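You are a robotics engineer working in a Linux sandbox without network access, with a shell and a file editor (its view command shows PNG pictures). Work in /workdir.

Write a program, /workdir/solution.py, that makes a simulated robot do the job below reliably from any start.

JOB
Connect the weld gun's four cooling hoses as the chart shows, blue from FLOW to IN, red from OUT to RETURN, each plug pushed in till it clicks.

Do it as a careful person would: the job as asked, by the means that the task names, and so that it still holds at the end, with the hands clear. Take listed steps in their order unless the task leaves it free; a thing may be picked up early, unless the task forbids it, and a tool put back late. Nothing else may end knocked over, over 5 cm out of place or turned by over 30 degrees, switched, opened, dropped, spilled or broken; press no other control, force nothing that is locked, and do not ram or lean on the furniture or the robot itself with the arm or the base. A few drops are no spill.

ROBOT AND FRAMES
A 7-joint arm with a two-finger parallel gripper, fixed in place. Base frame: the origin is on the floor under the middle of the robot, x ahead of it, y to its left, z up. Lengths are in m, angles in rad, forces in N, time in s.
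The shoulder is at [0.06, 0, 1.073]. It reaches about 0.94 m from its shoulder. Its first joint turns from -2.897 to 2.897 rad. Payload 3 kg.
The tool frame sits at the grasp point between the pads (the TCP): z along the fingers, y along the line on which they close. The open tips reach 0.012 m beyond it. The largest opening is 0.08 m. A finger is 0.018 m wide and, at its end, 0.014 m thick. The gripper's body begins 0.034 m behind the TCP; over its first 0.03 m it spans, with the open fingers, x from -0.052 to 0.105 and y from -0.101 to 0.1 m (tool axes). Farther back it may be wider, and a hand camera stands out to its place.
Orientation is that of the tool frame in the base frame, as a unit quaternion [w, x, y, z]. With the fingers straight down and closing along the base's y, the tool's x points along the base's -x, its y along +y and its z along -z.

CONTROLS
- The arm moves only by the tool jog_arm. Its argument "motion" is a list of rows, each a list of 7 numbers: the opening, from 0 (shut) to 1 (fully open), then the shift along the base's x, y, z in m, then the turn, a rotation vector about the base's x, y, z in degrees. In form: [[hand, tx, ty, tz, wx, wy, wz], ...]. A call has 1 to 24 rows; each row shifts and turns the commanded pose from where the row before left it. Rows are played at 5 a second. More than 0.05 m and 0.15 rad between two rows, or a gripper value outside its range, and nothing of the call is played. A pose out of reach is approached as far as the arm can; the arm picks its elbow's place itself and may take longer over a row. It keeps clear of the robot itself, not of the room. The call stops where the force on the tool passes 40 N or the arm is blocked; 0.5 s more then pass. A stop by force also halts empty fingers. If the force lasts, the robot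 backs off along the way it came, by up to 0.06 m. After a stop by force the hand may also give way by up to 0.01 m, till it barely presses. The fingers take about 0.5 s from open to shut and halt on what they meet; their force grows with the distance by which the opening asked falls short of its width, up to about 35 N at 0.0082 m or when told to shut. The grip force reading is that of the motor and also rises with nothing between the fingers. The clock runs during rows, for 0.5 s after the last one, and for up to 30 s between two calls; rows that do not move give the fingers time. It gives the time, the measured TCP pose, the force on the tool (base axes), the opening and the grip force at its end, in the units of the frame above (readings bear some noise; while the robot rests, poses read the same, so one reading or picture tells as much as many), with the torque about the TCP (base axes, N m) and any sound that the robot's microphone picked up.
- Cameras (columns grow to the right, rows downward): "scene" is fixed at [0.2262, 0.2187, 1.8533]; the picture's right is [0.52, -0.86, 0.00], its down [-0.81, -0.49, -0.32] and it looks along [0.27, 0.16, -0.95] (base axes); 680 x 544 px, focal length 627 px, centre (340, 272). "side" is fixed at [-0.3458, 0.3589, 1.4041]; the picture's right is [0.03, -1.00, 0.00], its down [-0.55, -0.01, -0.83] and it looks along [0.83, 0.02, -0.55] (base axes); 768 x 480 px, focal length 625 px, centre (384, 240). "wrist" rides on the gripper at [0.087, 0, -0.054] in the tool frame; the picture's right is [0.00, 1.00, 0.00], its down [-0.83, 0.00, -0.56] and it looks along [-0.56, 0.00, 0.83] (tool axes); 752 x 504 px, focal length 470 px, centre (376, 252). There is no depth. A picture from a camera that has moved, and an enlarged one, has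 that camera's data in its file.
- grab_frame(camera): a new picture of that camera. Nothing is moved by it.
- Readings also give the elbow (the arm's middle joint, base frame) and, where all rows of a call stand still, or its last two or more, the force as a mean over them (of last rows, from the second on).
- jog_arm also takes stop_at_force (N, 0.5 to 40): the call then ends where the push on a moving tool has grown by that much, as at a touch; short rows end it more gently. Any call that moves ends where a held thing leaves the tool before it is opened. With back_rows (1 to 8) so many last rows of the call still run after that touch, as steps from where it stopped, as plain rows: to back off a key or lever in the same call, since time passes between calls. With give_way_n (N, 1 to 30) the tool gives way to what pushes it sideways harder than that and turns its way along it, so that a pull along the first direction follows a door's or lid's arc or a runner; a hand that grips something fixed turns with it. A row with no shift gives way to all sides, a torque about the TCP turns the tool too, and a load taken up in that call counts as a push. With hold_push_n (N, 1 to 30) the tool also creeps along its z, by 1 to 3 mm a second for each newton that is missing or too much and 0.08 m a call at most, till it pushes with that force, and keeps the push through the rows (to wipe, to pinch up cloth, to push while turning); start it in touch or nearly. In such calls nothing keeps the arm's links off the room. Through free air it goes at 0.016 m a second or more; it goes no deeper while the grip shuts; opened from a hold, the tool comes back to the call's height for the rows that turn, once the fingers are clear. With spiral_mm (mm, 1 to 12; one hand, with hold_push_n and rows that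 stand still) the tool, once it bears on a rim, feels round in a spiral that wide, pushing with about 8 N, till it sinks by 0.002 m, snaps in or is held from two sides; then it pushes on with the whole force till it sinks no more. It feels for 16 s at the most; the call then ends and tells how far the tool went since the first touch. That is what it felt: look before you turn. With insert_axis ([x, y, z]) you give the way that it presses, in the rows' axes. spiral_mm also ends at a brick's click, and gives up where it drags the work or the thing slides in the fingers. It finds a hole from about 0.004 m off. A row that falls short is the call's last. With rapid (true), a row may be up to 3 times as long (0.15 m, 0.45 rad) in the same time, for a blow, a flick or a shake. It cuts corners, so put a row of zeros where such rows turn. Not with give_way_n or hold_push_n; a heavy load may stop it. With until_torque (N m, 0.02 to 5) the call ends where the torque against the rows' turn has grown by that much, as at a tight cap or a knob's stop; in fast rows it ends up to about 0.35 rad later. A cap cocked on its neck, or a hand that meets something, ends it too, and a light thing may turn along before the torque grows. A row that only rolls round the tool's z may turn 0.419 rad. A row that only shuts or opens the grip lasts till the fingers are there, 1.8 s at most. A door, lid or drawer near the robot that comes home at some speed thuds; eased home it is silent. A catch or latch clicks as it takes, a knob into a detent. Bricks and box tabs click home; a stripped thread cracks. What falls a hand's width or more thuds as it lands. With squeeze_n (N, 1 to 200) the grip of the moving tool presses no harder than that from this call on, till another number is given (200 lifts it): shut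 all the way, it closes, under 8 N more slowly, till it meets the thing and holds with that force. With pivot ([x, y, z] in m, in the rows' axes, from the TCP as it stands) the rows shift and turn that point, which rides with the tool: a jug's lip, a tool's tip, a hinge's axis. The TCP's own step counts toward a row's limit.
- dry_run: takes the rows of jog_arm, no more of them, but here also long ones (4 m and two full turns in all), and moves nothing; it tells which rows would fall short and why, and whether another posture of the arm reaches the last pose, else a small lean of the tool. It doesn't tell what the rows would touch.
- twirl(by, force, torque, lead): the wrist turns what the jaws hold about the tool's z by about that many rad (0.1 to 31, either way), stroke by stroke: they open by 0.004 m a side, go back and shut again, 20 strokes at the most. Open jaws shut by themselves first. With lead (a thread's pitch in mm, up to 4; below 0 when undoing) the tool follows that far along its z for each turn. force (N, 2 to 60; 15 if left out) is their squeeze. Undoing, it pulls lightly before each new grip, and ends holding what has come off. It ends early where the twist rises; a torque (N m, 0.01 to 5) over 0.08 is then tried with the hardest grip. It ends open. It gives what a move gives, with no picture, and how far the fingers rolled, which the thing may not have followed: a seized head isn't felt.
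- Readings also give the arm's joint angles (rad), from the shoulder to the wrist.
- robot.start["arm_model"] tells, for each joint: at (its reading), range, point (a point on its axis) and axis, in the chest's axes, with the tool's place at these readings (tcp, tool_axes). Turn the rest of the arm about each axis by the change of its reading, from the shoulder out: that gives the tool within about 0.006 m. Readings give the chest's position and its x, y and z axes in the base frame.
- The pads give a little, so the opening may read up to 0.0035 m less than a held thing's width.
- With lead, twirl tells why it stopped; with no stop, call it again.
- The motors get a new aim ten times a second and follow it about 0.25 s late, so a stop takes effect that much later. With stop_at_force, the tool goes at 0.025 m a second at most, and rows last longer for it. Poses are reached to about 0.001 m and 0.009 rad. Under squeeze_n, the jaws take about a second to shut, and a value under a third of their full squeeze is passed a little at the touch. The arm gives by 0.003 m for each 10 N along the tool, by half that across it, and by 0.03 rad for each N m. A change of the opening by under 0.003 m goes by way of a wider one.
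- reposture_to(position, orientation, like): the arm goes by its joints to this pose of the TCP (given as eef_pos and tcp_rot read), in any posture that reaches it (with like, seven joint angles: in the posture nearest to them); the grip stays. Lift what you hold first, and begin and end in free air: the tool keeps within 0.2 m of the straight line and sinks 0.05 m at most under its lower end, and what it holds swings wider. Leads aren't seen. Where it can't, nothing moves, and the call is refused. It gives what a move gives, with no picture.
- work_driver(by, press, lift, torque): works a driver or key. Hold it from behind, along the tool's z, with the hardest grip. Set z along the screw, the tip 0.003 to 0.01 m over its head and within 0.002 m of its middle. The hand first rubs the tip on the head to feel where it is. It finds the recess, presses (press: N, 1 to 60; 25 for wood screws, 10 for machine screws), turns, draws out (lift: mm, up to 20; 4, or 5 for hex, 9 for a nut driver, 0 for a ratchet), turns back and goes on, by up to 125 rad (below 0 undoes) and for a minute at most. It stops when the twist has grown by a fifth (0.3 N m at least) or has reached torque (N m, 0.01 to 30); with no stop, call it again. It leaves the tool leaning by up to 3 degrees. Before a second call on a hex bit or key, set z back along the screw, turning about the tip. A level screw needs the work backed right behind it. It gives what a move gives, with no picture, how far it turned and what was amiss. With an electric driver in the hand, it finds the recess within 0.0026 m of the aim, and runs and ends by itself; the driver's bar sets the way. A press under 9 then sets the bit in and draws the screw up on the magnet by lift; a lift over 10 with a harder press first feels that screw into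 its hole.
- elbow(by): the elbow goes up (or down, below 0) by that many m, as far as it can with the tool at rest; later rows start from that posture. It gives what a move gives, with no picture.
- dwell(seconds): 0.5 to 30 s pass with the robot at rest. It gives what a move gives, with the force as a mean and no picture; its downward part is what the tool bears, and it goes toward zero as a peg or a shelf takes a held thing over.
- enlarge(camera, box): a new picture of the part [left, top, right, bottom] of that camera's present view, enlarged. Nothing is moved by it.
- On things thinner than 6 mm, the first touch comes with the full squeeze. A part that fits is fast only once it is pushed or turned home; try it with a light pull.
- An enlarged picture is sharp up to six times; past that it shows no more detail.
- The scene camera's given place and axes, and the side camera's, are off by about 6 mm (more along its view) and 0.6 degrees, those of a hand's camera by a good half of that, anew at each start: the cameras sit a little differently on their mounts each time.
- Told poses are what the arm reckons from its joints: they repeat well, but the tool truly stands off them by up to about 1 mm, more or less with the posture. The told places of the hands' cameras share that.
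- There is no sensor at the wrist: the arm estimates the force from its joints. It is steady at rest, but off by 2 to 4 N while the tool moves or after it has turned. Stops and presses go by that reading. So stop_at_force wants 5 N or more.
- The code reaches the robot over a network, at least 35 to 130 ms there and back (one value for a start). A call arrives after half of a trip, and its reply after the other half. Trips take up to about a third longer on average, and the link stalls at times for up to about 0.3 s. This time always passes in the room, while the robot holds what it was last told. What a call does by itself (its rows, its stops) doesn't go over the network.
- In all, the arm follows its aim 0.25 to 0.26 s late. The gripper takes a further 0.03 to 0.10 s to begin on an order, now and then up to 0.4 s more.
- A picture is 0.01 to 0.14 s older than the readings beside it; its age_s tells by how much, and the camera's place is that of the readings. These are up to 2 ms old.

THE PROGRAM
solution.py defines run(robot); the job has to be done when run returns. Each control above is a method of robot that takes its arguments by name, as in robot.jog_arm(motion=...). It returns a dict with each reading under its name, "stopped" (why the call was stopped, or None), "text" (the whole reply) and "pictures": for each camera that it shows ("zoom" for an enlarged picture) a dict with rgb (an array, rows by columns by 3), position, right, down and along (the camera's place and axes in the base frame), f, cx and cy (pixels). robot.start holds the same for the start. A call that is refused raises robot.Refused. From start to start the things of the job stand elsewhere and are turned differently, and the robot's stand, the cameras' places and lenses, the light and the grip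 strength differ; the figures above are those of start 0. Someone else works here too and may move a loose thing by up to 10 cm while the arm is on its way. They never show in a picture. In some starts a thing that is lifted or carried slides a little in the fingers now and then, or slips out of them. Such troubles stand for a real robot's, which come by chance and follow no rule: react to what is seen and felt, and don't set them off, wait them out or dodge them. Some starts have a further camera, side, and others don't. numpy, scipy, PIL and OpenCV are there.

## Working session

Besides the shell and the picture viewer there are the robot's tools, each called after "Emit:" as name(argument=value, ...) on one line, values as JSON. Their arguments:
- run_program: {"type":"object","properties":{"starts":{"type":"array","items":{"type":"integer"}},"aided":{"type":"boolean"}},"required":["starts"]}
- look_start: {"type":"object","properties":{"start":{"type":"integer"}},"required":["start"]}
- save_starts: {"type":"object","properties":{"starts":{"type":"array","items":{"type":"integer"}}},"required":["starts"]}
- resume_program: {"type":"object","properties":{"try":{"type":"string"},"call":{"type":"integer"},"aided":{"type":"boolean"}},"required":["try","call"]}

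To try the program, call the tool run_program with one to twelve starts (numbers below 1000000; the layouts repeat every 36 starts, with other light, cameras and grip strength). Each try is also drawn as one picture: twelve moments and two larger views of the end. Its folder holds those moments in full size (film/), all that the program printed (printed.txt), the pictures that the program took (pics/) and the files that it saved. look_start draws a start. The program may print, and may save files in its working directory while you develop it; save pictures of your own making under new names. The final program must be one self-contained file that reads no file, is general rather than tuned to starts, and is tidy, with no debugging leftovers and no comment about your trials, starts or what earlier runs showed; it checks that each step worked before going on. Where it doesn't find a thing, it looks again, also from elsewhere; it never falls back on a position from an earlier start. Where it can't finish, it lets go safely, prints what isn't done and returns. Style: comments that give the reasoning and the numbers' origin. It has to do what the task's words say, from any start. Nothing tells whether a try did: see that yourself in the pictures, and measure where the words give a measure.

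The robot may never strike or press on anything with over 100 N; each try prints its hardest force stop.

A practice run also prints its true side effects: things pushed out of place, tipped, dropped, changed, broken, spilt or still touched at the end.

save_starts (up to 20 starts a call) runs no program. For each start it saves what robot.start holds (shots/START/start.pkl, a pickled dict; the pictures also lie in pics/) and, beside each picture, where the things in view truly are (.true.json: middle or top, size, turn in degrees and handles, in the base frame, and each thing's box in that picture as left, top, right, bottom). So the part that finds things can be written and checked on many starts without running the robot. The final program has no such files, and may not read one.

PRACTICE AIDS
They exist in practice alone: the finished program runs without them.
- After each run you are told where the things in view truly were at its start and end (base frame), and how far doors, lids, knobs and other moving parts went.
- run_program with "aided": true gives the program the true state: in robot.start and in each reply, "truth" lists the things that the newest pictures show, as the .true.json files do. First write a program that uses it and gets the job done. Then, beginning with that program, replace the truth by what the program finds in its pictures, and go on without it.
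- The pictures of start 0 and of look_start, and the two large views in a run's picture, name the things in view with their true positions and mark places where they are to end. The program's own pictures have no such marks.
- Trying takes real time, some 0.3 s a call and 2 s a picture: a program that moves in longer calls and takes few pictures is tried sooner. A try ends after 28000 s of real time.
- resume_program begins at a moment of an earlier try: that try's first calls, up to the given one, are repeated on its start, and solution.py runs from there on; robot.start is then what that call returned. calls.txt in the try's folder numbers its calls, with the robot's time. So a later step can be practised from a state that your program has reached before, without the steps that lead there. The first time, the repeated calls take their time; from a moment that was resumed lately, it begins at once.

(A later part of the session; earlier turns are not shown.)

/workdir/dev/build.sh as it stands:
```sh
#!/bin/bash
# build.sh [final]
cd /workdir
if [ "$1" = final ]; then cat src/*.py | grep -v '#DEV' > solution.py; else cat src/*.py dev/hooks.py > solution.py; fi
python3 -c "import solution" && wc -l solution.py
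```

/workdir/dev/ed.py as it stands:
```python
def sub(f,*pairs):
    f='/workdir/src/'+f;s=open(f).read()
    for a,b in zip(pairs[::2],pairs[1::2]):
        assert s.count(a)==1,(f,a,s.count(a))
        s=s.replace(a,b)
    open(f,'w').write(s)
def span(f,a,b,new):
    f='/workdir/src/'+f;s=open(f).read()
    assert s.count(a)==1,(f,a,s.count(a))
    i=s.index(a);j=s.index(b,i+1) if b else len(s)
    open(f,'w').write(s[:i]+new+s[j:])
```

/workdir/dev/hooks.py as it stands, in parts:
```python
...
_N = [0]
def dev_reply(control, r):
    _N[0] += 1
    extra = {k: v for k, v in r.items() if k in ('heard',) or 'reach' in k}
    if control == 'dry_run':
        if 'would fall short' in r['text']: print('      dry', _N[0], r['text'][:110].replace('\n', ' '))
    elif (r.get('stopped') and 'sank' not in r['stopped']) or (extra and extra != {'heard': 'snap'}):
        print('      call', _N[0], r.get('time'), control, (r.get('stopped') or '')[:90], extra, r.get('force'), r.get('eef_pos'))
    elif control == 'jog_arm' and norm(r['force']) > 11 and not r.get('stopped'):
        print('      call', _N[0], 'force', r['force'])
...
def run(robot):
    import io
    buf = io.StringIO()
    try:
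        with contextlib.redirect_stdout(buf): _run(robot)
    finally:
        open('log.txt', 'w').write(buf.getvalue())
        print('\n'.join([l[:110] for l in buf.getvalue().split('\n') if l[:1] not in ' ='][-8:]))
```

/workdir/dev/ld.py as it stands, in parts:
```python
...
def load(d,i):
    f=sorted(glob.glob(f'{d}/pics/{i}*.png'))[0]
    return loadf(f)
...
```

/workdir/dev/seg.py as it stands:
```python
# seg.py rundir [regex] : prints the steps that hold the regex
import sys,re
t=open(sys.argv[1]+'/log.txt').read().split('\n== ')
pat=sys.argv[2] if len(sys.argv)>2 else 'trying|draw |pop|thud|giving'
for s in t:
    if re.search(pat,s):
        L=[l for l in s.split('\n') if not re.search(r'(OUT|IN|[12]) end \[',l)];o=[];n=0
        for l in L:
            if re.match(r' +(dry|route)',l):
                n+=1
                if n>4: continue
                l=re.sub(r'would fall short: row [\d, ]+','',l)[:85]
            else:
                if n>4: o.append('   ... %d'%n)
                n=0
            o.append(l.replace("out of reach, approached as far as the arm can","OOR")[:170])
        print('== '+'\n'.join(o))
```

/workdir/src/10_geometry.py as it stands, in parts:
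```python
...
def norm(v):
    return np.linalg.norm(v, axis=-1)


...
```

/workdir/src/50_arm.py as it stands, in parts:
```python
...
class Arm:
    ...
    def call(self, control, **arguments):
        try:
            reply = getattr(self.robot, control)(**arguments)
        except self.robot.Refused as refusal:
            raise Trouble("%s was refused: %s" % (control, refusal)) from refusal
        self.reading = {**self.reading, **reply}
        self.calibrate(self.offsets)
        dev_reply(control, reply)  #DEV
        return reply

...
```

Emit:
run_program(starts=[3601,28,29,1,3899])

```text
start 3601: the program ran to its end; ended at 699 s after 360 calls; force stops 0; side effects: none; picture: runs/045_start3601/film.png
truly, at the start (base frame, m): blue hose middle [0.222, 0.551, 0.744]; blue hose plug middle [0.091, 0.675, 0.748], turned -133.0 degrees; blue hose plug middle [0.352, 0.425, 0.748], turned -133.0 degrees; red hose middle [0.351, 0.483, 0.744]; red hose plug middle [0.236, 0.623, 0.748], turned -140.0 degrees; red hose plug middle [0.464, 0.341, 0.748], turned -140.0 degrees; blue hose middle [0.633, 0.236, 0.744]; blue hose plug middle [0.503, 0.361, 0.748], turned -133.0 degrees; blue hose plug middle [0.763, 0.109, 0.748], turned -133.0 degrees; red hose middle [0.713, 0.204, 0.744]; red hose plug middle [0.592, 0.337, 0.748], turned -141.0 degrees; red hose plug middle [0.813, 0.051, 0.748], turned -142.0 degrees
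truly, at the end (base frame, m): blue hose middle [0.621, 0.444, 0.905]; blue hose plug middle [0.57, 0.449, 0.809], turned -165.0 degrees; blue hose plug middle [0.67, 0.391, 0.816], turned 27.0 degrees; red hose middle [0.482, 0.582, 0.91]; red hose plug middle [0.564, 0.544, 0.809], turned -104.0 degrees; red hose plug middle [0.408, 0.611, 0.831], turned -24.0 degrees; blue hose middle [0.483, 0.58, 0.911]; blue hose plug middle [0.45, 0.653, 0.831], turned 135.0 degrees; blue hose plug middle [0.519, 0.499, 0.809], turned 86.0 degrees; red hose middle [0.659, 0.44, 0.901]; red hose plug middle [0.615, 0.494, 0.809], turned -130.0 degrees; red hose plug middle [0.709, 0.351, 0.815], turned 116.0 degrees
free wrist [-2.482, -0.206, 2.843, 2.339, -1.089, -0.569, 1.051]
trying again: the arm couldn't follow its way
draw [270 -68  20] [-69.  24. -69.] [ 249 -155   54] [-75.  24. -75.] 23.85858603247685 1.5920270641100998
all four hoses are connected

start 28: the program ran to its end; ended at 681 s after 377 calls; force stops 0; side effects: none; picture: runs/045_start28/film.png
truly, at the start (base frame, m): blue hose middle [0.211, 0.582, 0.747]; blue hose plug middle [0.137, 0.745, 0.748], turned 27.0 degrees; blue hose plug middle [0.272, 0.411, 0.748], turned 179.0 degrees; red hose middle [0.207, 0.491, 0.746]; red hose plug middle [0.062, 0.597, 0.749], turned 87.0 degrees; red hose plug middle [0.364, 0.399, 0.749], turned 125.0 degrees; blue hose middle [0.656, 0.221, 0.744]; blue hose plug middle [0.508, 0.324, 0.748], turned -124.0 degrees; blue hose plug middle [0.804, 0.116, 0.748], turned -124.0 degrees; red hose middle [0.472, 0.236, 0.744]; red hose plug middle [0.348, 0.369, 0.748], turned -136.0 degrees; red hose plug middle [0.594, 0.102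, 0.748], turned -136.0 degrees
truly, at the end (base frame, m): blue hose middle [0.447, 0.54, 0.911]; blue hose plug middle [0.415, 0.617, 0.831], turned 146.0 degrees; blue hose plug middle [0.484, 0.464, 0.809], turned 107.0 degrees; red hose middle [0.452, 0.534, 0.906]; red hose plug middle [0.372, 0.575, 0.831], turned -35.0 degrees; red hose plug middle [0.529, 0.509, 0.809], turned -31.0 degrees; blue hose middle [0.575, 0.399, 0.907]; blue hose plug middle [0.634, 0.356, 0.815], turned -180.0 degrees; blue hose plug middle [0.534, 0.413, 0.809], turned 33.0 degrees; red hose middle [0.622, 0.403, 0.9]; red hose plug middle [0.58, 0.459, 0.809], turned -147.0 degrees; red hose plug middle [0.674, 0.316, 0.815], turned 117.0 degrees
free wrist [0.145, 0.922, 0.435, 1.658, -2.135, -0.576, 0.99]
trying again: the wrist has no room left to push
draw [383 -61   4] [-213.    0. -213.] [ 357 -166   12] [-222.    0. -222.] 0.0 0.6835039797877331
all four hoses are connected

start 29: the program ran to its end; ended at 757 s after 386 calls; force stops 1, the hardest at 40 N; side effects: none; picture: runs/045_start29/film.png
truly, at the start (base frame, m): blue hose middle [0.316, 0.465, 0.744]; blue hose plug middle [0.152, 0.541, 0.748], turned -114.0 degrees; blue hose plug middle [0.48, 0.387, 0.748], turned -113.0 degrees; red hose middle [0.434, 0.441, 0.749]; red hose plug middle [0.328, 0.588, 0.748], turned -143.0 degrees; red hose plug middle [0.544, 0.297, 0.748], turned -143.0 degrees; blue hose middle [0.783, 0.081, 0.744]; blue hose plug middle [0.654, 0.207, 0.748], turned -134.0 degrees; blue hose plug middle [0.912, -0.047, 0.748], turned -134.0 degrees; red hose middle [0.678, 0.005, 0.744]; red hose plug middle [0.559, 0.142, 0.748], turned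 -139.0 degrees; red hose plug middle [0.794, -0.133, 0.748], turned -139.0 degrees
truly, at the end (base frame, m): blue hose middle [0.684, 0.299, 0.906]; blue hose plug middle [0.64, 0.307, 0.809], turned -137.0 degrees; blue hose plug middle [0.74, 0.249, 0.815], turned 58.0 degrees; red hose middle [0.72, 0.287, 0.901]; red hose plug middle [0.686, 0.352, 0.809], turned -162.0 degrees; red hose plug middle [0.78, 0.21, 0.815], turned 111.0 degrees; blue hose middle [0.55, 0.443, 0.91]; blue hose plug middle [0.521, 0.512, 0.831], turned 163.0 degrees; blue hose plug middle [0.59, 0.358, 0.809], turned 81.0 degrees; red hose middle [0.56, 0.44, 0.911]; red hose plug middle [0.479, 0.469, 0.831], turned 130.0 degrees; red hose plug middle [0.635, 0.403, 0.809], turned 76.0 degrees
trying again: the plug sits in the hand so that it can't be seated
draw [-374  -56    4] [-236.    0. -236.] [-373 -215   12] [-225.    0. -225.] 0.0 0.5562263852708956
free wrist [2.857, -0.86, -2.265, 2.203, 0.403, -0.536, -1.018]
trying again: the arm couldn't follow its way
all four hoses are connected

start 1: the program ran to its end; ended at 490 s after 283 calls; force stops 0; side effects: none; picture: runs/045_start1/film.png
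truly, at the start (base frame, m): blue hose middle [0.222, 0.551, 0.744]; blue hose plug middle [0.091, 0.675, 0.748], turned -133.0 degrees; blue hose plug middle [0.352, 0.425, 0.748], turned -133.0 degrees; red hose middle [0.351, 0.483, 0.744]; red hose plug middle [0.236, 0.623, 0.748], turned -140.0 degrees; red hose plug middle [0.464, 0.341, 0.748], turned -140.0 degrees; blue hose middle [0.633, 0.236, 0.744]; blue hose plug middle [0.503, 0.361, 0.748], turned -133.0 degrees; blue hose plug middle [0.763, 0.109, 0.748], turned -133.0 degrees; red hose middle [0.713, 0.204, 0.744]; red hose plug middle [0.592, 0.337, 0.748], turned -141.0 degrees; red hose plug middle [0.813, 0.051, 0.748], turned -142.0 degrees
truly, at the end (base frame, m): blue hose middle [0.634, 0.407, 0.902]; blue hose plug middle [0.57, 0.448, 0.809], turned -67.0 degrees; blue hose plug middle [0.669, 0.39, 0.815], turned 67.0 degrees; red hose middle [0.481, 0.581, 0.91]; red hose plug middle [0.564, 0.544, 0.809], turned -109.0 degrees; red hose plug middle [0.408, 0.61, 0.831], turned -31.0 degrees; blue hose middle [0.484, 0.581, 0.912]; blue hose plug middle [0.45, 0.653, 0.831], turned 163.0 degrees; blue hose plug middle [0.519, 0.499, 0.809], turned 85.0 degrees; red hose middle [0.661, 0.44, 0.901]; red hose plug middle [0.615, 0.493, 0.809], turned -141.0 degrees; red hose plug middle [0.71, 0.351, 0.815], turned 112.0 degrees
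all four hoses are connected

start 3899: the program ran to its end; ended at 585 s after 335 calls; force stops 0; side effects: none; picture: runs/045_start3899/film.png
truly, at the start (base frame, m): blue hose middle [0.288, 0.311, 0.744]; blue hose plug middle [0.17, 0.448, 0.748], turned -138.0 degrees; blue hose plug middle [0.405, 0.173, 0.748], turned -139.0 degrees; red hose middle [0.349, 0.436, 0.744]; red hose plug middle [0.268, 0.597, 0.748], turned -153.0 degrees; red hose plug middle [0.429, 0.273, 0.748], turned -153.0 degrees; blue hose middle [0.611, 0.133, 0.744]; blue hose plug middle [0.507, 0.281, 0.748], turned -144.0 degrees; blue hose plug middle [0.714, -0.016, 0.748], turned -144.0 degrees; red hose middle [0.62, -0.019, 0.744]; red hose plug middle [0.492, 0.109, 0.748], turned -134.0 degrees; red hose plug middle [0.746, -0.148, 0.748], turned -134.0 degrees
truly, at the end (base frame, m): blue hose middle [0.647, 0.264, 0.905]; blue hose plug middle [0.605, 0.272, 0.809], turned -145.0 degrees; blue hose plug middle [0.705, 0.214, 0.815], turned 44.0 degrees; red hose middle [0.687, 0.256, 0.901]; red hose plug middle [0.65, 0.317, 0.809], turned -144.0 degrees; red hose plug middle [0.745, 0.175, 0.816], turned 126.0 degrees; blue hose middle [0.517, 0.405, 0.91]; blue hose plug middle [0.486, 0.476, 0.831], turned 125.0 degrees; blue hose plug middle [0.555, 0.323, 0.809], turned 82.0 degrees; red hose middle [0.527, 0.393, 0.909]; red hose plug middle [0.443, 0.434, 0.831], turned 130.0 degrees; red hose plug middle [0.6, 0.367, 0.809], turned 132.0 degrees
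draw [-155 -137    4] [-233.    0. -233.] [-158 -194   12] [-213.    0. -213.] 0.0 0.30182100426257386
all four hoses are connected
```

```bash
cd /workdir && python3 dev/seg.py runs/045_start29 'trying|40 N|passed' | cut -c1-185 | grep -v "^     [0-9]" | head -70; python3 dev/seg.py runs/045_start3601 trying | cut -c1-175 | grep -v "^     [0-9]"| head -24;  python3 dev/seg.py runs/045_start28 trying | cut -c1-175 | grep -v "^     [0-9]"| head -20
```

```text
== ('red', 'RETURN 1', 'transformer OUT') 117.7
  look 3 call 78
   picks [(3, 42.0, 0, 0.0), (3, 42.0, -15, 0.03), (3, 42.0, 15, 0.03), (3, 42.0, 30, 0.11)]
   route side -60 heading 22 dip 55 cost 1.37 stretch 0.533 of 24
   refit [-0.4  0.3  0.8] 2.7 0.875
   hold 87 slant 40.7 back 20.8 shallow 6.8 y 0.6 res 0.10 0.015 [ 2.8 -0.6 -2.2  2.6  0.5 -0.3 -1.1]
   route side -20 heading 22 dip 55 cost 1.35 stretch 0.615 of 26
      dry 88 (row 2: joint 1, 6 at its end (1 is at the shoulder); short by 0.
   route side -65 heading 22 dip 55 cost 1.81 stretch 0.525 of 25
      dry 89 (row 2: joint 1, 6 at its end (1 is at the shoulder); short by 0.052 m a
   ... 24
trying again: the plug sits in the hand so that it can't be seated
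== ('blue', 'FLOW 1', 'transformer IN') 408.7
  look 10 call 229
   picks [(5, 42.0, 0, 0.34), (5, 35.0, 0, 1.02)]
   route side -65 heading 40 dip 55 cost 4.74 stretch 0.467 of 150
   refit [ 0.  -0.1 -0.1] 1.7 1.0
      call 236 434.9 jog_arm stopped in row 1: the force on the tool passed its limit at 40 N (the readings are from af {} [0.2, 2.0, 0.3] [0.9031, -0.0387, 0.7553]
   hold 238 slant 41.9 back 20.4 shallow 7.3 y -0.3 res 0.05 0.0147 [ 0.1  1.2 -0.1  1.  -0.8  0.6 -1.6]
   route side -60 heading 40 dip 55 cost 4.74 stretch 0.472 of 140
   hold 243 slant 41.7 back 20.3 shallow 7.7 y 0.2 res 0.05 0.0147 [ 0.   0.6  0.6  2.   1.5  0.3 -2.3]
   SEAT FLOW 1 [ 0.3  0.4 -0.9] [-0.0002, -0.0003, -0.0063] [-0.1, 0.0, -1.6]
== ('blue', 'FLOW 2', 'gun IN') 511.5
  look 12 call 285
   picks [(6, 42.0, 0, 0.0), (6, 35.0, 0, 0.7)]
   route side -95 heading 150 dip 55 cost 2.55 stretch 0.473 of 154
   refit [-0.3 -0.2  0.5] 1.2 1.0
   hold 294 slant 42.5 back 21.5 shallow 7.2 y 0.4 res 0.06 0.015 [1.  0.5 0.3 2.2 1.1 0.7 0.7]
   route side -95 heading 150 dip 55 cost 2.51 stretch 0.472 of 154
free wrist [2.857, -0.86, -2.265, 2.203, 0.403, -0.536, -1.018]
      call 298 552.8 jog_arm  {'OOR': 'row 4 (row 4: joint 1, 6 at its end (1 is at the shoulder); short by 0.007 m and 0.07 rad)'} [-0.2, 1.5, -3.0] [0.6254, 0.2937, 0.8
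      call 299 553.6 jog_arm  {'OOR': 'row 1 (row 1: joint 1, 6 at its end (1 is at the shoulder); short by 0.007 m and 0.07 rad)'} [1.0, 0.9, -2.9] [0.6241, 0.2925, 0.88
      call 300 554.4 jog_arm  {'OOR': 'row 1 (row 1: joint 1, 6 at its end (1 is at the shoulder); short by 0.007 m and 0.07 rad)'} [1.4, 1.5, -3.1] [0.6236, 0.2909, 0.88
      call 301 555.2 jog_arm  {'OOR': 'row 1 (row 1: joint 1, 6 at its end (1 is at the shoulder); short by 0.006 m and 0.07 rad)'} [-0.3, 1.6, -3.0] [0.6225, 0.2902, 0.8
      call 302 556.0 jog_arm  {'OOR': 'row 1 (row 1: joint 1, 6 at its end (1 is at the shoulder); short by 0.006 m and 0.07 rad)'} [-0.7, 0.8, -3.0] [0.6217, 0.2887, 0.8
trying again: the arm couldn't follow its way
== ('blue', 'FLOW 2', 'gun IN') 371.7
  look 8 call 214
   picks [(7, 42.0, 0, 0.0), (7, 35.0, 0, 0.7), (6, 42.0, 0, 2.0), (6, 35.0, 0, 2.7)]
   route side -95 heading 150 dip 55 cost 2.83 stretch 0.493 of 154
      dry 216 (row 8: joint 6 at its end (1 is at the shoulder); short by 0.114 m and
   route side -95 heading 150 dip 75 cost 3.56 stretch 0.493 of 153
   refit [-0.  -0.6  0.6] 2.6 1.0
   hold 224 slant 41.5 back 21.9 shallow 7.9 y -0.2 res 0.15 0.0147 [1.2 0.7 0.3 1.9 1.2 0.4 1. ]
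   route side -95 heading 150 dip 55 cost 2.79 stretch 0.492 of 144
      dry 225 (row 4: joint 3, 6 at its end (1 is at the shoulder); short by 0.114 m 
   route side -95 heading 150 dip 75 cost 3.51 stretch 0.492 of 143
      dry 226 (row 7: joint 6 at its end (1 is at the shoulder); short by 0.052 m and
   ... 9
      call 231 409.9 jog_arm  {'OOR': 'row 6 (row 6: joint 3, 6 at its end (1 is at the shoulder); short by 0.008 m and 0.035 rad)'} [5.3, 4.5, 1.1] [0.5291, 0.3639, 1.03
      call 232 410.8 jog_arm  {'OOR': 'row 1 (row 1: joint 3, 6 at its end (1 is at the shoulder); short by 0.016 m and 0.052 rad)'} [5.3, 4.2, 0.9] [0.5309, 0.3615, 1.03
      call 233 411.6 jog_arm  {'OOR': 'row 1 (row 1: joint 3, 6 at its end (1 is at the shoulder); short by 0.015 m and 0.052 rad)'} [5.5, 3.7, 2.2] [0.5334, 0.3597, 1.03
      call 234 412.4 jog_arm  {'OOR': 'row 1 (row 1: joint 3, 6 at its end (1 is at the shoulder); short by 0.023 m and 0.07 rad)'} [6.1, 4.1, 1.4] [0.5349, 0.3574, 1.032
      call 235 413.1 jog_arm  {'OOR': 'row 1 (row 1: joint 3, 6 at its end (1 is at the shoulder); short by 0.016 m and 0.052 rad)'} [5.4, 4.3, 0.5] [0.5357, 0.3564, 1.03
free wrist [-2.482, -0.206, 2.843, 2.339, -1.089, -0.569, 1.051]
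      call 236 414.6 jog_arm  {'OOR': 'row 4 (row 4: joint 6, 7 at its end (1 is at the shoulder); short by 0.009 m and 0.087 rad)'} [6.3, 5.2, 0.9] [0.5281, 0.3465, 1.05
      call 237 415.4 jog_arm  {'OOR': 'row 1 (row 1: joint 6, 7 at its end (1 is at the shoulder); short by 0.01 m and 0.087 rad)'} [6.1, 4.9, 0.8] [0.5281, 0.3465, 1.053
      call 238 416.1 jog_arm  {'OOR': 'row 1 (row 1: joint 6, 7 at its end (1 is at the shoulder); short by 0.01 m and 0.087 rad)'} [6.2, 3.9, 1.7] [0.5274, 0.3459, 1.052
      call 239 416.9 jog_arm  {'OOR': 'row 1 (row 1: joint 6, 7 at its end (1 is at the shoulder); short by 0.01 m and 0.087 rad)'} [6.6, 4.4, 1.3] [0.5275, 0.3457, 1.052
      call 240 417.7 jog_arm  {'OOR': 'row 1 (row 1: joint 6, 7 at its end (1 is at the shoulder); short by 0.01 m and 0.087 rad)'} [6.2, 3.9, 0.6] [0.5265, 0.3448, 1.053
== ('blue', 'FLOW 1', 'transformer IN') 246.0
  look 5 call 154
   picks [(5, 42.0, 0, 1.5), (5, 35.0, 0, 2.0)]
  look 6 call 162
   picks [(4, 42.0, 0, 0.0), (7, 42.0, 0, 0.0), (4, 35.0, 0, 0.7), (7, 35.0, 0, 0.7)]
   route side -45 heading 40 dip 55 cost 3.03 stretch 0.464 of 150
   refit [ 0.  -0.9  0.3] 0.1 1.0
   hold 171 slant 40.5 back 21.1 shallow 7.5 y -0.6 res 0.26 0.0148 [ 1.1  0.6  0.1  2.  -0.3  1.3 -0.2]
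   route side -40 heading 40 dip 55 cost 2.99 stretch 0.471 of 140
free wrist [0.145, 0.922, 0.435, 1.658, -2.135, -0.576, 0.99]
trying again: the wrist has no room left to push
```

```bash
cd /workdir && python3 - <<'E'
exec(open('/workdir/dev/ed.py').read())
sub('50_arm.py','dev_reply(control, reply)  #DEV','dev_reply(control, reply, arguments)  #DEV')
s=open('dev/hooks.py').read()
s=s.replace('''def dev_reply(control, r):
    _N[0] += 1
''','''_J = []
def dev_reply(control, r, a):
    _N[0] += 1
    _J.append((control, a, {k: r.get(k) for k in ('joint angles', 'eef_pos', 'tcp_rot', 'stopped', 'text', 'time', 'force', 'moment', 'elbow', 'width')}))
''').replace('''        open('log.txt', 'w')''','''        pickle.dump(({k: v for k, v in robot.start.items() if k != 'pictures'}, _J), open('calls.pkl', 'wb'))
        open('log.txt', 'w')''')
open('dev/hooks.py','w').write(s)
E
dev/build.sh
```

```text
1541 solution.py
```

Emit:
run_program(starts=[3601,29,3976])

```text
start 3601: the program ran to its end; ended at 568 s after 312 calls; force stops 0; side effects: none; picture: runs/046_start3601/film.png
truly, at the start (base frame, m): blue hose middle [0.222, 0.551, 0.744]; blue hose plug middle [0.091, 0.675, 0.748], turned -133.0 degrees; blue hose plug middle [0.352, 0.425, 0.748], turned -133.0 degrees; red hose middle [0.351, 0.483, 0.744]; red hose plug middle [0.236, 0.623, 0.748], turned -140.0 degrees; red hose plug middle [0.464, 0.341, 0.748], turned -140.0 degrees; blue hose middle [0.633, 0.236, 0.744]; blue hose plug middle [0.503, 0.361, 0.748], turned -133.0 degrees; blue hose plug middle [0.763, 0.109, 0.748], turned -133.0 degrees; red hose middle [0.713, 0.204, 0.744]; red hose plug middle [0.592, 0.337, 0.748], turned -141.0 degrees; red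 hose plug middle [0.813, 0.051, 0.748], turned -142.0 degrees
truly, at the end (base frame, m): blue hose middle [0.639, 0.41, 0.9]; blue hose plug middle [0.57, 0.448, 0.809], turned -68.0 degrees; blue hose plug middle [0.67, 0.391, 0.815], turned 55.0 degrees; red hose middle [0.481, 0.587, 0.909]; red hose plug middle [0.564, 0.544, 0.809], turned -117.0 degrees; red hose plug middle [0.408, 0.611, 0.831], turned -27.0 degrees; blue hose middle [0.483, 0.584, 0.911]; blue hose plug middle [0.45, 0.653, 0.831], turned 158.0 degrees; blue hose plug middle [0.519, 0.499, 0.811], turned 100.0 degrees; red hose middle [0.66, 0.44, 0.901]; red hose plug middle [0.615, 0.493, 0.809], turned -130.0 degrees; red hose plug middle [0.709, 0.351, 0.815], turned 115.0 degrees
draw [-225  -27  136] [-222.   54. -222.] [-166 -141  130] [-185.   54. -185.] 40.0 2.665624294521402
trying again: a move was cut short: stopped in row 4: the force on the tool changed by as much as was asked; t
hooked
all four hoses are connected

start 29: the program ran to its end; ended at 615 s after 317 calls; force stops 0; side effects: none; picture: runs/046_start29/film.png
truly, at the start (base frame, m): blue hose middle [0.316, 0.465, 0.744]; blue hose plug middle [0.152, 0.541, 0.748], turned -114.0 degrees; blue hose plug middle [0.48, 0.387, 0.748], turned -113.0 degrees; red hose middle [0.434, 0.441, 0.749]; red hose plug middle [0.328, 0.588, 0.748], turned -143.0 degrees; red hose plug middle [0.544, 0.297, 0.748], turned -143.0 degrees; blue hose middle [0.783, 0.081, 0.744]; blue hose plug middle [0.654, 0.207, 0.748], turned -134.0 degrees; blue hose plug middle [0.912, -0.047, 0.748], turned -134.0 degrees; red hose middle [0.678, 0.005, 0.744]; red hose plug middle [0.559, 0.142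, 0.748], turned -139.0 degrees; red hose plug middle [0.794, -0.133, 0.748], turned -139.0 degrees
truly, at the end (base frame, m): blue hose middle [0.683, 0.299, 0.906]; blue hose plug middle [0.64, 0.307, 0.809], turned -146.0 degrees; blue hose plug middle [0.74, 0.249, 0.815], turned 57.0 degrees; red hose middle [0.723, 0.291, 0.901]; red hose plug middle [0.78, 0.21, 0.815], turned -80.0 degrees; red hose plug middle [0.686, 0.352, 0.809], turned 34.0 degrees; blue hose middle [0.557, 0.441, 0.912]; blue hose plug middle [0.521, 0.511, 0.831], turned 145.0 degrees; blue hose plug middle [0.59, 0.358, 0.809], turned 81.0 degrees; red hose middle [0.557, 0.441, 0.909]; red hose plug middle [0.479, 0.469, 0.831], turned 129.0 degrees; red hose plug middle [0.635, 0.403, 0.809], turned 71.0 degrees
draw [-374  -56    4] [-236.    0. -236.] [-373 -215   12] [-225.    0. -225.] 0.0 0.5568263038976333
all four hoses are connected

start 3976: the program ran to its end; ended at 1212 s after 622 calls; force stops 0; side effects: none; picture: runs/046_start3976/film.png
truly, at the start (base frame, m): blue hose middle [0.174, 0.427, 0.744]; blue hose plug middle [0.044, 0.554, 0.748], turned -134.0 degrees; blue hose plug middle [0.302, 0.299, 0.748], turned -134.0 degrees; red hose middle [0.296, 0.454, 0.749]; red hose plug middle [0.149, 0.557, 0.748], turned -127.0 degrees; red hose plug middle [0.437, 0.339, 0.748], turned -127.0 degrees; blue hose middle [0.513, 0.254, 0.744]; blue hose plug middle [0.376, 0.373, 0.748], turned -129.0 degrees; blue hose plug middle [0.655, 0.142, 0.748], turned -129.0 degrees; red hose middle [0.524, 0.16, 0.744]; red hose plug middle [0.361, 0.237, 0.748], turned -115.0 degrees; red hose plug middle [0.687, 0.081, 0.748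], turned -115.0 degrees
truly, at the end (base frame, m): blue hose middle [0.411, 0.507, 0.91]; blue hose plug middle [0.38, 0.582, 0.831], turned 115.0 degrees; blue hose plug middle [0.448, 0.428, 0.809], turned 89.0 degrees; red hose middle [0.586, 0.36, 0.901]; red hose plug middle [0.544, 0.423, 0.809], turned -135.0 degrees; red hose plug middle [0.639, 0.281, 0.815], turned 109.0 degrees; blue hose middle [0.539, 0.363, 0.907]; blue hose plug middle [0.599, 0.32, 0.815], turned -171.0 degrees; blue hose plug middle [0.499, 0.378, 0.809], turned 37.0 degrees; red hose middle [0.422, 0.503, 0.911]; red hose plug middle [0.337, 0.539, 0.831], turned 124.0 degrees; red hose plug middle [0.494, 0.474, 0.809], turned 107.0 degrees
draw [-329 -152    4] [-219.    0. -219.] [-388 -165   12] [-225.    0. -225.] 0.0 0.3361223264247053
trying again: the plug sits in the hand so that it can't be seated
trying again: the plug sits in the hand so that it can't be seated
trying again: the plug sits in the hand so that it can't be seated
draw [-115 -123    4] [-209.    0. -209.] [ -57 -192   12] [-220.    0. -220.] 0.0 0.5180637408785578
draw [303 -88   4] [-39.   0. -39.] [ 303 -164   12] [-42.   0. -42.] 0.0 0.8822010924638549
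trying again: the arm couldn't follow its way
all four hoses are connected
```

```bash
cd /workdir && grep "PROUD\|SEAT\|heard" runs/046_start3601/log.txt | cut -c1-420; python3 dev/seg.py runs/046_start3601 'trying' | cut -c1-185 | head -40; ls runs/046_start3601; python3 - <<'E'
import pickle
s,J=pickle.load(open('/workdir/runs/046_start3601/calls.pkl','rb'))
for i,(c,a,r) in enumerate(J):
    if 'spiral_mm' in a: print(i+1,r['text'][:600]);break
E
```

```text
   SEAT transformer OUT [ 0.5  0.2 -0.6] [0.0002, 0.0004, -0.006] [-8.1, -1.9, 2.0]
   SEAT RETURN 1 [-0.   0.9 -1.1] [0.0002, -0.0003, -0.0092] [-0.5, 1.4, 2.4]
   SEAT gun OUT [-0.7  1.2 -0.5] [0.0005, -0.0002, -0.0095] [1.5, 3.7, 1.7]
   SEAT RETURN 2 [ 0.3 -0.  -0.7] [0.0001, 0.0001, -0.0095] [1.0, 1.2, 0.0]
   SEAT FLOW 1 [-0.2  0.9 -0.7] [0.0003, -0.0001, -0.0093] [3.1, 1.4, 0.3]
   SEAT transformer IN [ 1.4 -0.7 -1.1] [-0.0001, 0.0001, -0.0092] [-4.6, 0.3, 5.1]
   SEAT FLOW 2 [-0.4  1.3 -0.8] [0.0003, -0.0003, -0.0065] [9.7, 6.5, 1.2]
   SEAT gun IN [ 0.7  0.8 -1. ] [0.0004, -0.0004, -0.0064] [-1.9, 0.3, 2.4]
   PROUD [('FLOW 1', [1.0, 1.2, 1.7]), ('transformer IN', [-0.7, 0.4]), ('transformer OUT', [-0.8, 0.0, 0.4]), ('RETURN 1', [0.3, 0.8, 0.4]), ('FLOW 2', [0.5, -0.5, -1.0]), ('gun IN', [-0.2, -0.6, -0.9]), ('gun OUT', [1.4, 0.5, -0.3]), ('RETURN 2', [0.7, 0.6, -0.7])]
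== ('blue', 'transformer IN', 'FLOW 1') 312.9
  look 7 call 184
     0 blue FLOW 1 mate 6
     5 blue [ -92 -203    9] head -2 dip -3 sc 0.92 mate 7
     6 blue [-187  -70   14] head -30 dip 66 sc 0.68 mate 0
     7 blue [-474 -210    7] head 180 dip 0 sc 0.65 mate 5
   picks []
  look 8 call 192
     0 blue FLOW 1 mate 6
     5 blue [ -92 -203    9] head -2 dip -3 sc 0.93 mate 7
     6 blue [-187  -69   14] head -27 dip 67 sc 0.80 mate 0
     7 blue [-474 -210    7] head 180 dip 0 sc 0.65 mate 5
   picks []
draw [-225  -27  136] [-222.   54. -222.] [-166 -141  130] [-185.   54. -185.] 40.0 2.665624294521402
      call 202 372.1 jog_arm stopped in row 4: the force on the tool changed by as much as was asked; the commanded pos {} [2.4, -0.6, -5.5] [0.3538, 0.5104, 0.9459]
trying again: a move was cut short: stopped in row 4: the force on the tool changed by as much as was asked; the commanded pose now lies on the row's line, as far along a
      call 204 374.5 jog_arm stopped in row 3: the force on the tool changed by as much as was asked; the commanded pos {} [4.8, 0.5, -4.1] [0.3572, 0.5071, 0.9537]
hooked
calls.pkl
calls.txt
film
film.png
log.txt
look01.pkl
look02.pkl
look03.pkl
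look04.pkl
look05.pkl
look06.pkl
look07.pkl
look08.pkl
look09.pkl
look10.pkl
look11.pkl
look12.pkl
pics
printed.txt
solution.py
survey.pkl
67 time: 121.0
eef_pos: [0.4004, 0.6153, 0.8428]
tcp_rot: [0.414, 0.197, 0.882, -0.109]
force: [-8.1, -1.9, 2.0]
mean force: [-8.42, -2.56, 7.03]
moment: [0.72, -0.94, 0.16]
width: 0.0147
gripper_force: 32.2
joint angles: [-1.145, -1.314, 2.056, 1.442, 0.218, 1.004, 1.649]
elbow: [-0.0042, 0.317, 1.116]
joints allow a turn about the tool's z of: [0.698, -5.76]
the tool went since the first touch: [0.0002, 0.0004, -0.006]
chest position: [-0.0002, -0.0, 1.0731]
chest axes: [[1.0, 0.0, 0.0], [0.0, 1.0, 0.0], [0.0, 0.0, 1.0]]
heard: snap
stopped in row 4: it sank and bears again, or is held from two
```

```bash
cd /workdir && cat > dev/ik.py <<'E'
import pickle,numpy as np,glob,sys
from scipy.spatial.transform import Rotation as Ro
np.set_printoptions(suppress=True,precision=3,linewidth=200)
def load(d): return pickle.load(open('/workdir/runs/%s/calls.pkl'%d,'rb'))
class K:
    def __init__(s,start):
        m=start['arm_model'];s.c=np.array(start['chest position'])
        s.ax=np.array(m['axis']);s.ax/=np.linalg.norm(s.ax,axis=1)[:,None];s.pt=np.array(m['point'])+s.c;s.at=np.array(m['at']);s.rng=np.array(m['range'])
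        s.tcp=np.array(m['tcp'])+s.c;s.R=Ro.from_quat(np.roll(start['tcp_rot'],-1)).as_matrix()
    def fk(s,q):
        R=np.eye(3);t=np.zeros(3);A=[];P=[]
        for a,p,d in zip(s.ax,s.pt,q-s.at):
            A.append(R@a);P.append(R@p+t)
            S=Ro.from_rotvec(A[-1]*d).as_matrix();R=S@R;t=S@(t-P[-1])+P[-1]
        p=R@s.tcp+t;A=np.array(A);P=np.array(P)
        return p,R@s.R,np.c_[np.cross(A,p-P),A].T,P
    def follow(s,q,rows,W=np.ones(7),sub=3):
        q=np.array(q,float);p,R,_,_=s.fk(q)
        for r in rows:
            for k in range(sub):
                p=p+np.array(r[1:4])/sub;R=Ro.from_rotvec(np.radians(r[4:])/sub).as_matrix()@R
                for it in range(2):
                    p0,R0,J,_=s.fk(q);e=np.r_[p-p0,Ro.from_matrix(R@R0.T).as_rotvec()]
                    q=q+W*(J.T@np.linalg.solve((J*W)@J.T+1e-6*np.eye(6),e))
        return q
def cases(ds):
    for d in ds:
        s,J=load(d);k=K(s);q=s['joint angles']
        for i,(c,a,r) in enumerate(J):
            if c=='jog_arm' and not r['stopped'] and 'out of reach' not in r['text'] and 'hold_push_n' not in a:
                yield d,i+1,k,np.array(q),a,np.array(r['joint angles'])
            if r['joint angles']: q=r['joint angles']
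if __name__=='__main__':
    n=0
    for d,i,k,q,a,q1 in cases(['046_start3601']):
        qp=k.follow(q,a['motion']);J=k.fk(q1)[2];nv=np.linalg.svd(J)[2][-1];nv*=np.sign(nv[2])
        n+=1
        if n<70: print(i,len(a['motion']),q.round(2),'move %.2f'%np.linalg.norm(q1-q),'err %.3f'%((q1-qp)@nv),nv.round(1))
E
python3 dev/ik.py
```

```text
3 8 [ 0.77 -0.29 -0.01  2.39 -0.    1.04  0.  ] move 0.71 err 0.029 [-0.7  0.   0.7 -0.  -0.1 -0.   0.1]
5 8 [0.9  0.1  0.17 1.91 0.01 1.26 0.17] move 0.36 err 0.020 [-0.7  0.   0.7 -0.  -0.1  0.   0. ]
7 8 [ 0.72  0.08  0.04  1.93 -0.02  1.26 -0.12] move 0.41 err 0.017 [-0.7 -0.   0.7 -0.  -0.2  0.   0.1]
10 11 [ 0.75 -0.29  0.03  2.39  0.01  1.04 -0.01] move 1.03 err 0.021 [-0.7  0.   0.7 -0.  -0.2  0.   0.1]
12 8 [ 0.78  0.22  0.07  1.97 -0.09  0.84 -0.76] move 0.35 err 0.025 [-0.7 -0.   0.7 -0.  -0.2  0.   0.1]
14 7 [ 0.6   0.15 -0.04  2.1  -0.13  0.67 -0.92] move 0.86 err 0.007 [-0.7  0.   0.7  0.  -0.1 -0.   0.1]
18 12 [ 1.85  0.98 -1.63  2.1   1.37  1.3  -2.1 ] move 1.40 err 0.000 [ 0.1 -0.6  0.3  0.  -0.5 -0.5  0.1]
20 9 [ 2.05  1.2  -1.64  2.    1.3   1.37 -0.75] move 0.85 err -0.004 [ 0.1 -0.6  0.3  0.  -0.5 -0.5  0.1]
23 11 [ 0.77 -0.29  0.    2.39  0.    1.04 -0.  ] move 1.04 err 0.025 [-0.7 -0.   0.7  0.  -0.2 -0.   0.1]
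25 8 [ 0.71  0.23 -0.    1.96  0.06  0.84  0.76] move 0.35 err 0.016 [-0.7  0.   0.7  0.  -0.2 -0.   0.1]
27 7 [0.86 0.16 0.14 2.09 0.09 0.69 0.94] move 0.82 err 0.005 [-0.7  0.   0.7 -0.  -0.1  0.   0.1]
31 12 [-0.3   0.86  1.59  2.1  -1.28  1.2   2.07] move 1.41 err -0.004 [ 0.   0.6  0.3 -0.  -0.5  0.5  0.2]
33 9 [-0.5   1.12  1.6   2.   -1.23  1.3   0.7 ] move 0.84 err 0.007 [ 0.   0.6  0.3 -0.  -0.5  0.5  0.1]
36 9 [ 1.05 -0.29  0.03  2.39  0.01  1.04 -0.01] move 1.38 err 0.032 [-0.7  0.   0.7 -0.  -0.1  0.   0. ]
38 9 [ 1.15  0.09  0.35  1.68 -0.19  1.57  0.9 ] move 1.18 err 0.020 [-0.5  0.1  0.8 -0.  -0.4 -0.   0.2]
40 9 [0.92 0.56 0.25 0.92 0.   2.03 0.36] move 1.83 err -0.069 [-0.7 -0.   0.6 -0.   0.2  0.1 -0.2]
44 7 [ 0.46 -0.29  0.01  2.39  0.    1.05 -0.  ] move 0.45 err 0.009 [-0.7 -0.   0.6  0.   0.2 -0.  -0.2]
46 9 [ 0.5  -0.35  0.19  2.19 -0.2   1.31  0.13] move 1.75 err 0.011 [-0.5  0.   0.8 -0.  -0.3  0.   0.2]
48 9 [ 0.43  0.54  0.1   0.94 -0.17  2.02 -0.3 ] move 1.21 err 0.010 [-0.7  0.   0.7  0.  -0.1 -0.   0.1]
53 21 [ 0.45 -0.29  0.02  2.39  0.    1.04  0.  ] move 1.41 err 0.033 [-0.6  0.1  0.7 -0.  -0.3  0.2  0.1]
55 6 [ 0.69  0.45  0.24  2.1  -0.92  1.11 -0.62] move 0.23 err 0.001 [-0.6  0.1  0.6 -0.  -0.3  0.3  0.2]
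56 11 [ 0.71  0.61  0.21  2.05 -1.01  1.04 -0.53] move 0.10 err 0.000 [-0.6  0.1  0.6 -0.  -0.4  0.3  0.2]
57 2 [ 0.72  0.68  0.19  2.02 -1.04  1.02 -0.49] move 0.00 err 0.000 [-0.6  0.1  0.6 -0.  -0.4  0.3  0.2]
58 3 [ 0.72  0.68  0.19  2.02 -1.04  1.02 -0.49] move 0.16 err -0.002 [-0.6  0.1  0.7 -0.  -0.3  0.2  0.2]
61 24 [ 0.7   0.56  0.22  2.07 -0.99  1.06 -0.55] move 1.41 err 0.006 [-0.7 -0.   0.7 -0.   0.   0.  -0. ]
62 24 [ 0.37 -0.06  0.52  2.    0.08  1.51 -0.33] move 2.83 err -0.273 [-0.1 -0.3  0.2 -0.   0.7  0.1 -0.5]
63 17 [-0.25 -0.74  1.32  2.49  0.36  0.43  1.92] move 1.68 err -0.160 [-0.2  0.4  0.4  0.  -0.7 -0.1  0.4]
64 2 [-1.1  -1.26  2.02  1.51  0.18  0.97  1.65] move 0.02 err 0.000 [-0.2  0.4  0.4  0.  -0.7 -0.1  0.4]
66 4 [-1.11 -1.26  2.03  1.5   0.18  0.98  1.64] move 0.03 err -0.004 [-0.2  0.4  0.4  0.  -0.7 -0.1  0.4]
68 2 [-1.14 -1.31  2.06  1.44  0.22  1.    1.65] move 0.00 err 0.000 [-0.2  0.4  0.4  0.  -0.7 -0.1  0.4]
69 7 [-1.14 -1.31  2.06  1.44  0.22  1.    1.65] move 0.25 err -0.022 [-0.2  0.4  0.5  0.  -0.7 -0.1  0.3]
70 8 [-1.05 -1.27  2.02  1.34  0.21  1.2   1.68] move 0.46 err 0.026 [-0.1  0.5  0.5  0.  -0.6 -0.   0.4]
72 8 [ 0.92 -0.29  0.03  2.39  0.01  1.04 -0.01] move 1.10 err 0.022 [-0.7 -0.   0.7  0.   0.1 -0.  -0. ]
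74 9 [ 0.99 -0.08  0.35  1.89 -0.16  1.5   0.74] move 1.29 err 0.023 [-0.5  0.1  0.8 -0.  -0.3  0.   0.2]
76 9 [ 0.8   0.48  0.22  1.03 -0.02  2.02  0.22] move 1.68 err -0.053 [-0.7 -0.   0.6 -0.   0.2  0.1 -0.2]
81 10 [ 1.37 -0.31 -0.4   2.38 -0.14  1.05  0.11] move 1.32 err -0.006 [-0.6 -0.1  0.6  0.  -0.4 -0.1  0.3]
83 6 [ 1.35  0.22 -0.5   2.48  0.45  0.34 -0.67] move 0.36 err 0.030 [-0.5 -0.1  0.5  0.1 -0.6 -0.1  0.4]
84 10 [ 1.24  0.45 -0.35  2.35  0.59  0.31 -0.74] move 0.16 err 0.011 [-0.5 -0.1  0.4  0.1 -0.6 -0.2  0.4]
85 2 [ 1.18  0.54 -0.28  2.29  0.64  0.27 -0.78] move 0.00 err -0.002 [-0.5 -0.1  0.4  0.1 -0.6 -0.2  0.4]
86 3 [ 1.18  0.54 -0.28  2.29  0.64  0.27 -0.78] move 0.27 err -0.022 [-0.6 -0.1  0.5  0.  -0.5 -0.1  0.4]
89 21 [ 1.29  0.41 -0.41  2.34  0.54  0.36 -0.69] move 2.41 err 0.101 [-0.1 -0.   0.2  0.2  0.7  0.  -0.7]
90 2 [ 0.23  0.95  0.49  1.76 -0.93 -0.25  0.16] move 0.01 err 0.001 [-0.1 -0.   0.2  0.2  0.7  0.  -0.7]
92 4 [ 0.24  0.94  0.48  1.76 -0.92 -0.26  0.16] move 0.04 err 0.003 [-0.1 -0.   0.2  0.2  0.7  0.  -0.7]
94 2 [ 0.29  1.01  0.43  1.73 -0.9  -0.3   0.14] move 0.00 err 0.000 [-0.1  0.   0.2  0.2  0.6  0.1 -0.7]
95 7 [ 0.29  1.01  0.43  1.73 -0.9  -0.3   0.14] move 0.48 err 0.016 [-0.4  0.1  0.5  0.1  0.4  0.2 -0.6]
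96 8 [ 0.17  0.74  0.4   2.08 -0.93 -0.43  0.17] move 1.55 err 0.000 [-0.   0.4  0.1 -0.1 -0.7  0.3  0.5]
98 7 [ 0.45 -0.29  0.01  2.39  0.01  1.04 -0.01] move 0.47 err 0.008 [-0.7 -0.1  0.6  0.   0.2 -0.  -0.2]
100 9 [ 0.5  -0.35  0.2   2.19 -0.2   1.32  0.13] move 1.72 err 0.014 [-0.5  0.   0.8 -0.  -0.3  0.   0.2]
102 9 [ 0.43  0.53  0.11  0.95 -0.18  2.01 -0.3 ] move 1.19 err 0.010 [-0.7  0.   0.7  0.  -0.1 -0.   0.1]
107 21 [ 0.45 -0.29  0.02  2.39  0.01  1.04 -0.01] move 2.14 err 0.034 [-0.5 -0.   0.6 -0.1 -0.5  0.2  0.2]
109 6 [ 0.28  0.81 -0.14  1.54 -0.94  0.71 -1.27] move 0.19 err 0.000 [-0.5 -0.   0.6 -0.1 -0.6  0.3  0.2]
110 10 [ 0.29  0.96 -0.16  1.46 -0.97  0.67 -1.18] move 0.08 err -0.001 [-0.4 -0.1  0.6 -0.1 -0.6  0.3  0.2]
111 2 [ 0.29  1.02 -0.17  1.41 -0.97  0.66 -1.17] move 0.01 err 0.001 [-0.4 -0.   0.6 -0.1 -0.6  0.3  0.2]
112 3 [ 0.29  1.02 -0.16  1.42 -0.97  0.65 -1.17] move 0.13 err -0.001 [-0.5 -0.   0.6 -0.1 -0.6  0.3  0.2]
115 24 [ 0.3   0.92 -0.16  1.48 -0.97  0.68 -1.2 ] move 2.62 err -0.052 [-0.5  0.2  0.6  0.  -0.4 -0.2  0.2]
116 9 [-0.35  0.5   0.74  1.99  0.86  0.74 -2.56] move 1.28 err 0.012 [-0.4  0.2  0.6  0.  -0.6 -0.2  0.2]
118 4 [-0.02  1.03  0.49  1.24  0.5   1.14 -2.  ] move 0.05 err 0.001 [-0.4  0.2  0.6  0.  -0.6 -0.2  0.3]
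119 2 [-0.    1.05  0.47  1.24  0.48  1.12 -1.98] move 0.00 err -0.000 [-0.4  0.2  0.6  0.  -0.6 -0.2  0.3]
121 2 [ 0.    1.1   0.48  1.2   0.48  1.13 -2.  ] move 0.00 err -0.000 [-0.4  0.2  0.6  0.  -0.6 -0.2  0.3]
122 7 [ 0.    1.1   0.48  1.2   0.48  1.13 -2.  ] move 0.25 err 0.009 [-0.4  0.1  0.7  0.  -0.6 -0.1  0.2]
123 8 [-0.09  1.09  0.46  1.07  0.44  1.32 -2.  ] move 0.49 err 0.019 [-0.4  0.2  0.7  0.  -0.5 -0.1  0.2]
125 7 [ 0.56 -0.29  0.02  2.39  0.    1.04 -0.01] move 0.56 err 0.012 [-0.7 -0.1  0.6  0.   0.2 -0.  -0.2]
127 9 [ 0.61 -0.34  0.25  2.18 -0.17  1.36  0.28] move 1.64 err 0.014 [-0.5  0.   0.8 -0.  -0.3  0.   0.2]
129 9 [ 0.52  0.49  0.14  1.02 -0.13  2.02 -0.17] move 1.35 err 0.014 [-0.7  0.   0.7 -0.   0.   0.  -0. ]
134 10 [ 1.02 -0.32 -0.4   2.39 -0.14  1.05  0.12] move 0.88 err 0.005 [-0.6 -0.1  0.6  0.  -0.3 -0.   0.2]
136 6 [ 1.03  0.3  -0.38  2.29  0.19  0.61 -0.17] move 0.33 err 0.016 [-0.5 -0.1  0.5  0.  -0.6 -0.1  0.4]
137 11 [ 0.95  0.48 -0.27  2.25  0.32  0.42 -0.25] move 0.13 err 0.008 [-0.5 -0.1  0.4  0.  -0.6 -0.1  0.4]
138 2 [ 0.91  0.57 -0.23  2.2   0.34  0.38 -0.27] move 0.00 err 0.000 [-0.5 -0.1  0.4  0.  -0.6 -0.1  0.4]
139 4 [ 0.91  0.57 -0.23  2.2   0.34  0.38 -0.27] move 0.19 err 0.013 [-0.6 -0.1  0.5  0.  -0.5 -0.1  0.4]
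```

```bash
cd /workdir && cat > dev/ik2.py <<'E'
from ik import *
X=[];Y=[];info=[]
for d,i,k,q,a,q1 in cases(['046_start3601','046_start29','046_start3976']):
    rows=a['motion']
    if np.linalg.norm(q1-q)<.05: continue
    qq=q.copy();f=np.zeros(14);prev=None;fs=[]
    p,R,_,_=k.fk(qq)
    for r in rows:
        qq=k.follow(qq,[r],sub=2);nv=np.linalg.svd(k.fk(qq)[2])[2][-1]
        if prev is not None: nv*=np.sign(nv@prev)
        prev=nv;f+=np.r_[nv,nv*qq]
    X.append(f);Y.append((q1-qq)@nv);info.append((d,i,len(rows),'stop_at_force' in a,q,q1))
X=np.array(X);Y=np.array(Y);pickle.dump((X,Y,info),open('/workdir/dev/ik2.pkl','wb'))
from scipy.optimize import least_squares
w=least_squares(lambda w:X@w-Y,np.zeros(14),loss='soft_l1',f_scale=.005).x
print(w*1000,-w[:7]/w[7:]);r=X@w-Y
print(len(Y),np.percentile(np.abs(Y),[50,80,95,99,100]),np.percentile(np.abs(r),[50,80,95,99,100]))
for j in np.argsort(-np.abs(r))[:12]: print(info[j],round(Y[j],2),round(r[j],2))
E
cd dev && python3 ik2.py
```

```text
[   9.801    5.494    9.336 -105.127   10.656    2.711   11.495   -3.289    3.322   -1.229   61.031    2.277  -10.733   -3.418] [ 2.98  -1.654  7.6    1.723 -4.68   0.253  3.363]
513 [0.017 0.038 0.339 1.632 2.445] [0.013 0.04  0.312 1.65  2.298]
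('046_start3976', 138, 24, True, array([-1.347, -0.209,  2.339,  2.927, -0.009, -0.403,  0.51 ]), array([ 1.028, -0.709, -0.084,  2.752, -0.274,  0.632,  0.599])) 2.44 -2.3
('046_start3976', 474, 24, False, array([ 0.778,  0.325,  0.356,  2.494, -0.983,  0.993, -0.33 ]), array([-0.819,  1.321,  1.435,  2.594, -2.386,  0.653,  0.611])) -2.21 2.17
('046_start3976', 568, 16, False, array([-0.241, -0.447,  0.634,  2.714,  2.098,  0.731, -1.349]), array([ 1.368,  0.471, -0.595,  2.189,  2.843,  0.284, -2.578])) -1.76 1.71
('046_start3976', 205, 24, False, array([ 1.141,  0.265, -0.396,  2.794, -0.539, -0.33 ,  0.36 ]), array([ 0.077,  0.703,  0.656,  1.951,  0.838,  0.625, -2.122])) 1.77 -1.71
('046_start29', 295, 21, False, array([ 0.445,  0.796, -0.304,  1.765, -0.169,  0.25 , -0.929]), array([ 0.429,  0.674, -0.112,  1.773,  1.915,  0.492, -2.239])) -1.64 1.69
('046_start29', 61, 24, False, array([ 0.119,  0.604, -0.04 ,  1.96 ,  0.681,  1.15 ,  0.508]), array([-0.639, -0.415,  1.475,  2.339, -0.161,  0.572,  2.066])) 1.7 -1.68
('046_start29', 269, 21, False, array([ 1.82 , -0.304, -1.265,  2.693, -0.082, -0.229,  0.6  ]), array([ 2.344, -1.36 , -1.913,  2.056, -2.407,  0.597,  1.204])) 1.35 -1.44
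('046_start3976', 79, 24, True, array([-1.304, -0.195,  2.328,  2.934,  0.08 , -0.394,  0.459]), array([ 0.557, -0.768,  0.405,  2.756,  0.29 ,  0.634,  0.206])) 1.55 -1.41
('046_start3976', 53, 24, False, array([ 0.707,  0.36 , -0.267,  2.41 ,  0.771,  1.054,  0.29 ]), array([-0.429, -0.724,  1.581,  2.306,  0.211,  0.784,  2.058])) 1.4 -1.34
('046_start3976', 92, 6, False, array([ 0.391,  0.098,  0.651,  2.958,  0.391, -0.415, -0.007]), array([ 1.222,  0.412, -0.201,  2.819,  0.164, -0.571,  0.374])) -1.19 1.17
('046_start3601', 206, 24, False, array([ 1.047,  0.333, -0.07 ,  1.934,  0.026,  0.867,  1.133]), array([ 1.724,  0.483, -0.826,  1.904,  0.44 ,  0.946,  0.799])) -1.14 1.15
('046_start3976', 109, 6, False, array([ 0.838,  0.079,  0.185,  2.967,  0.283, -0.414,  0.106]), array([ 1.342,  0.424, -0.323,  2.82 ,  0.11 , -0.569,  0.45 ])) -0.8 0.79
```

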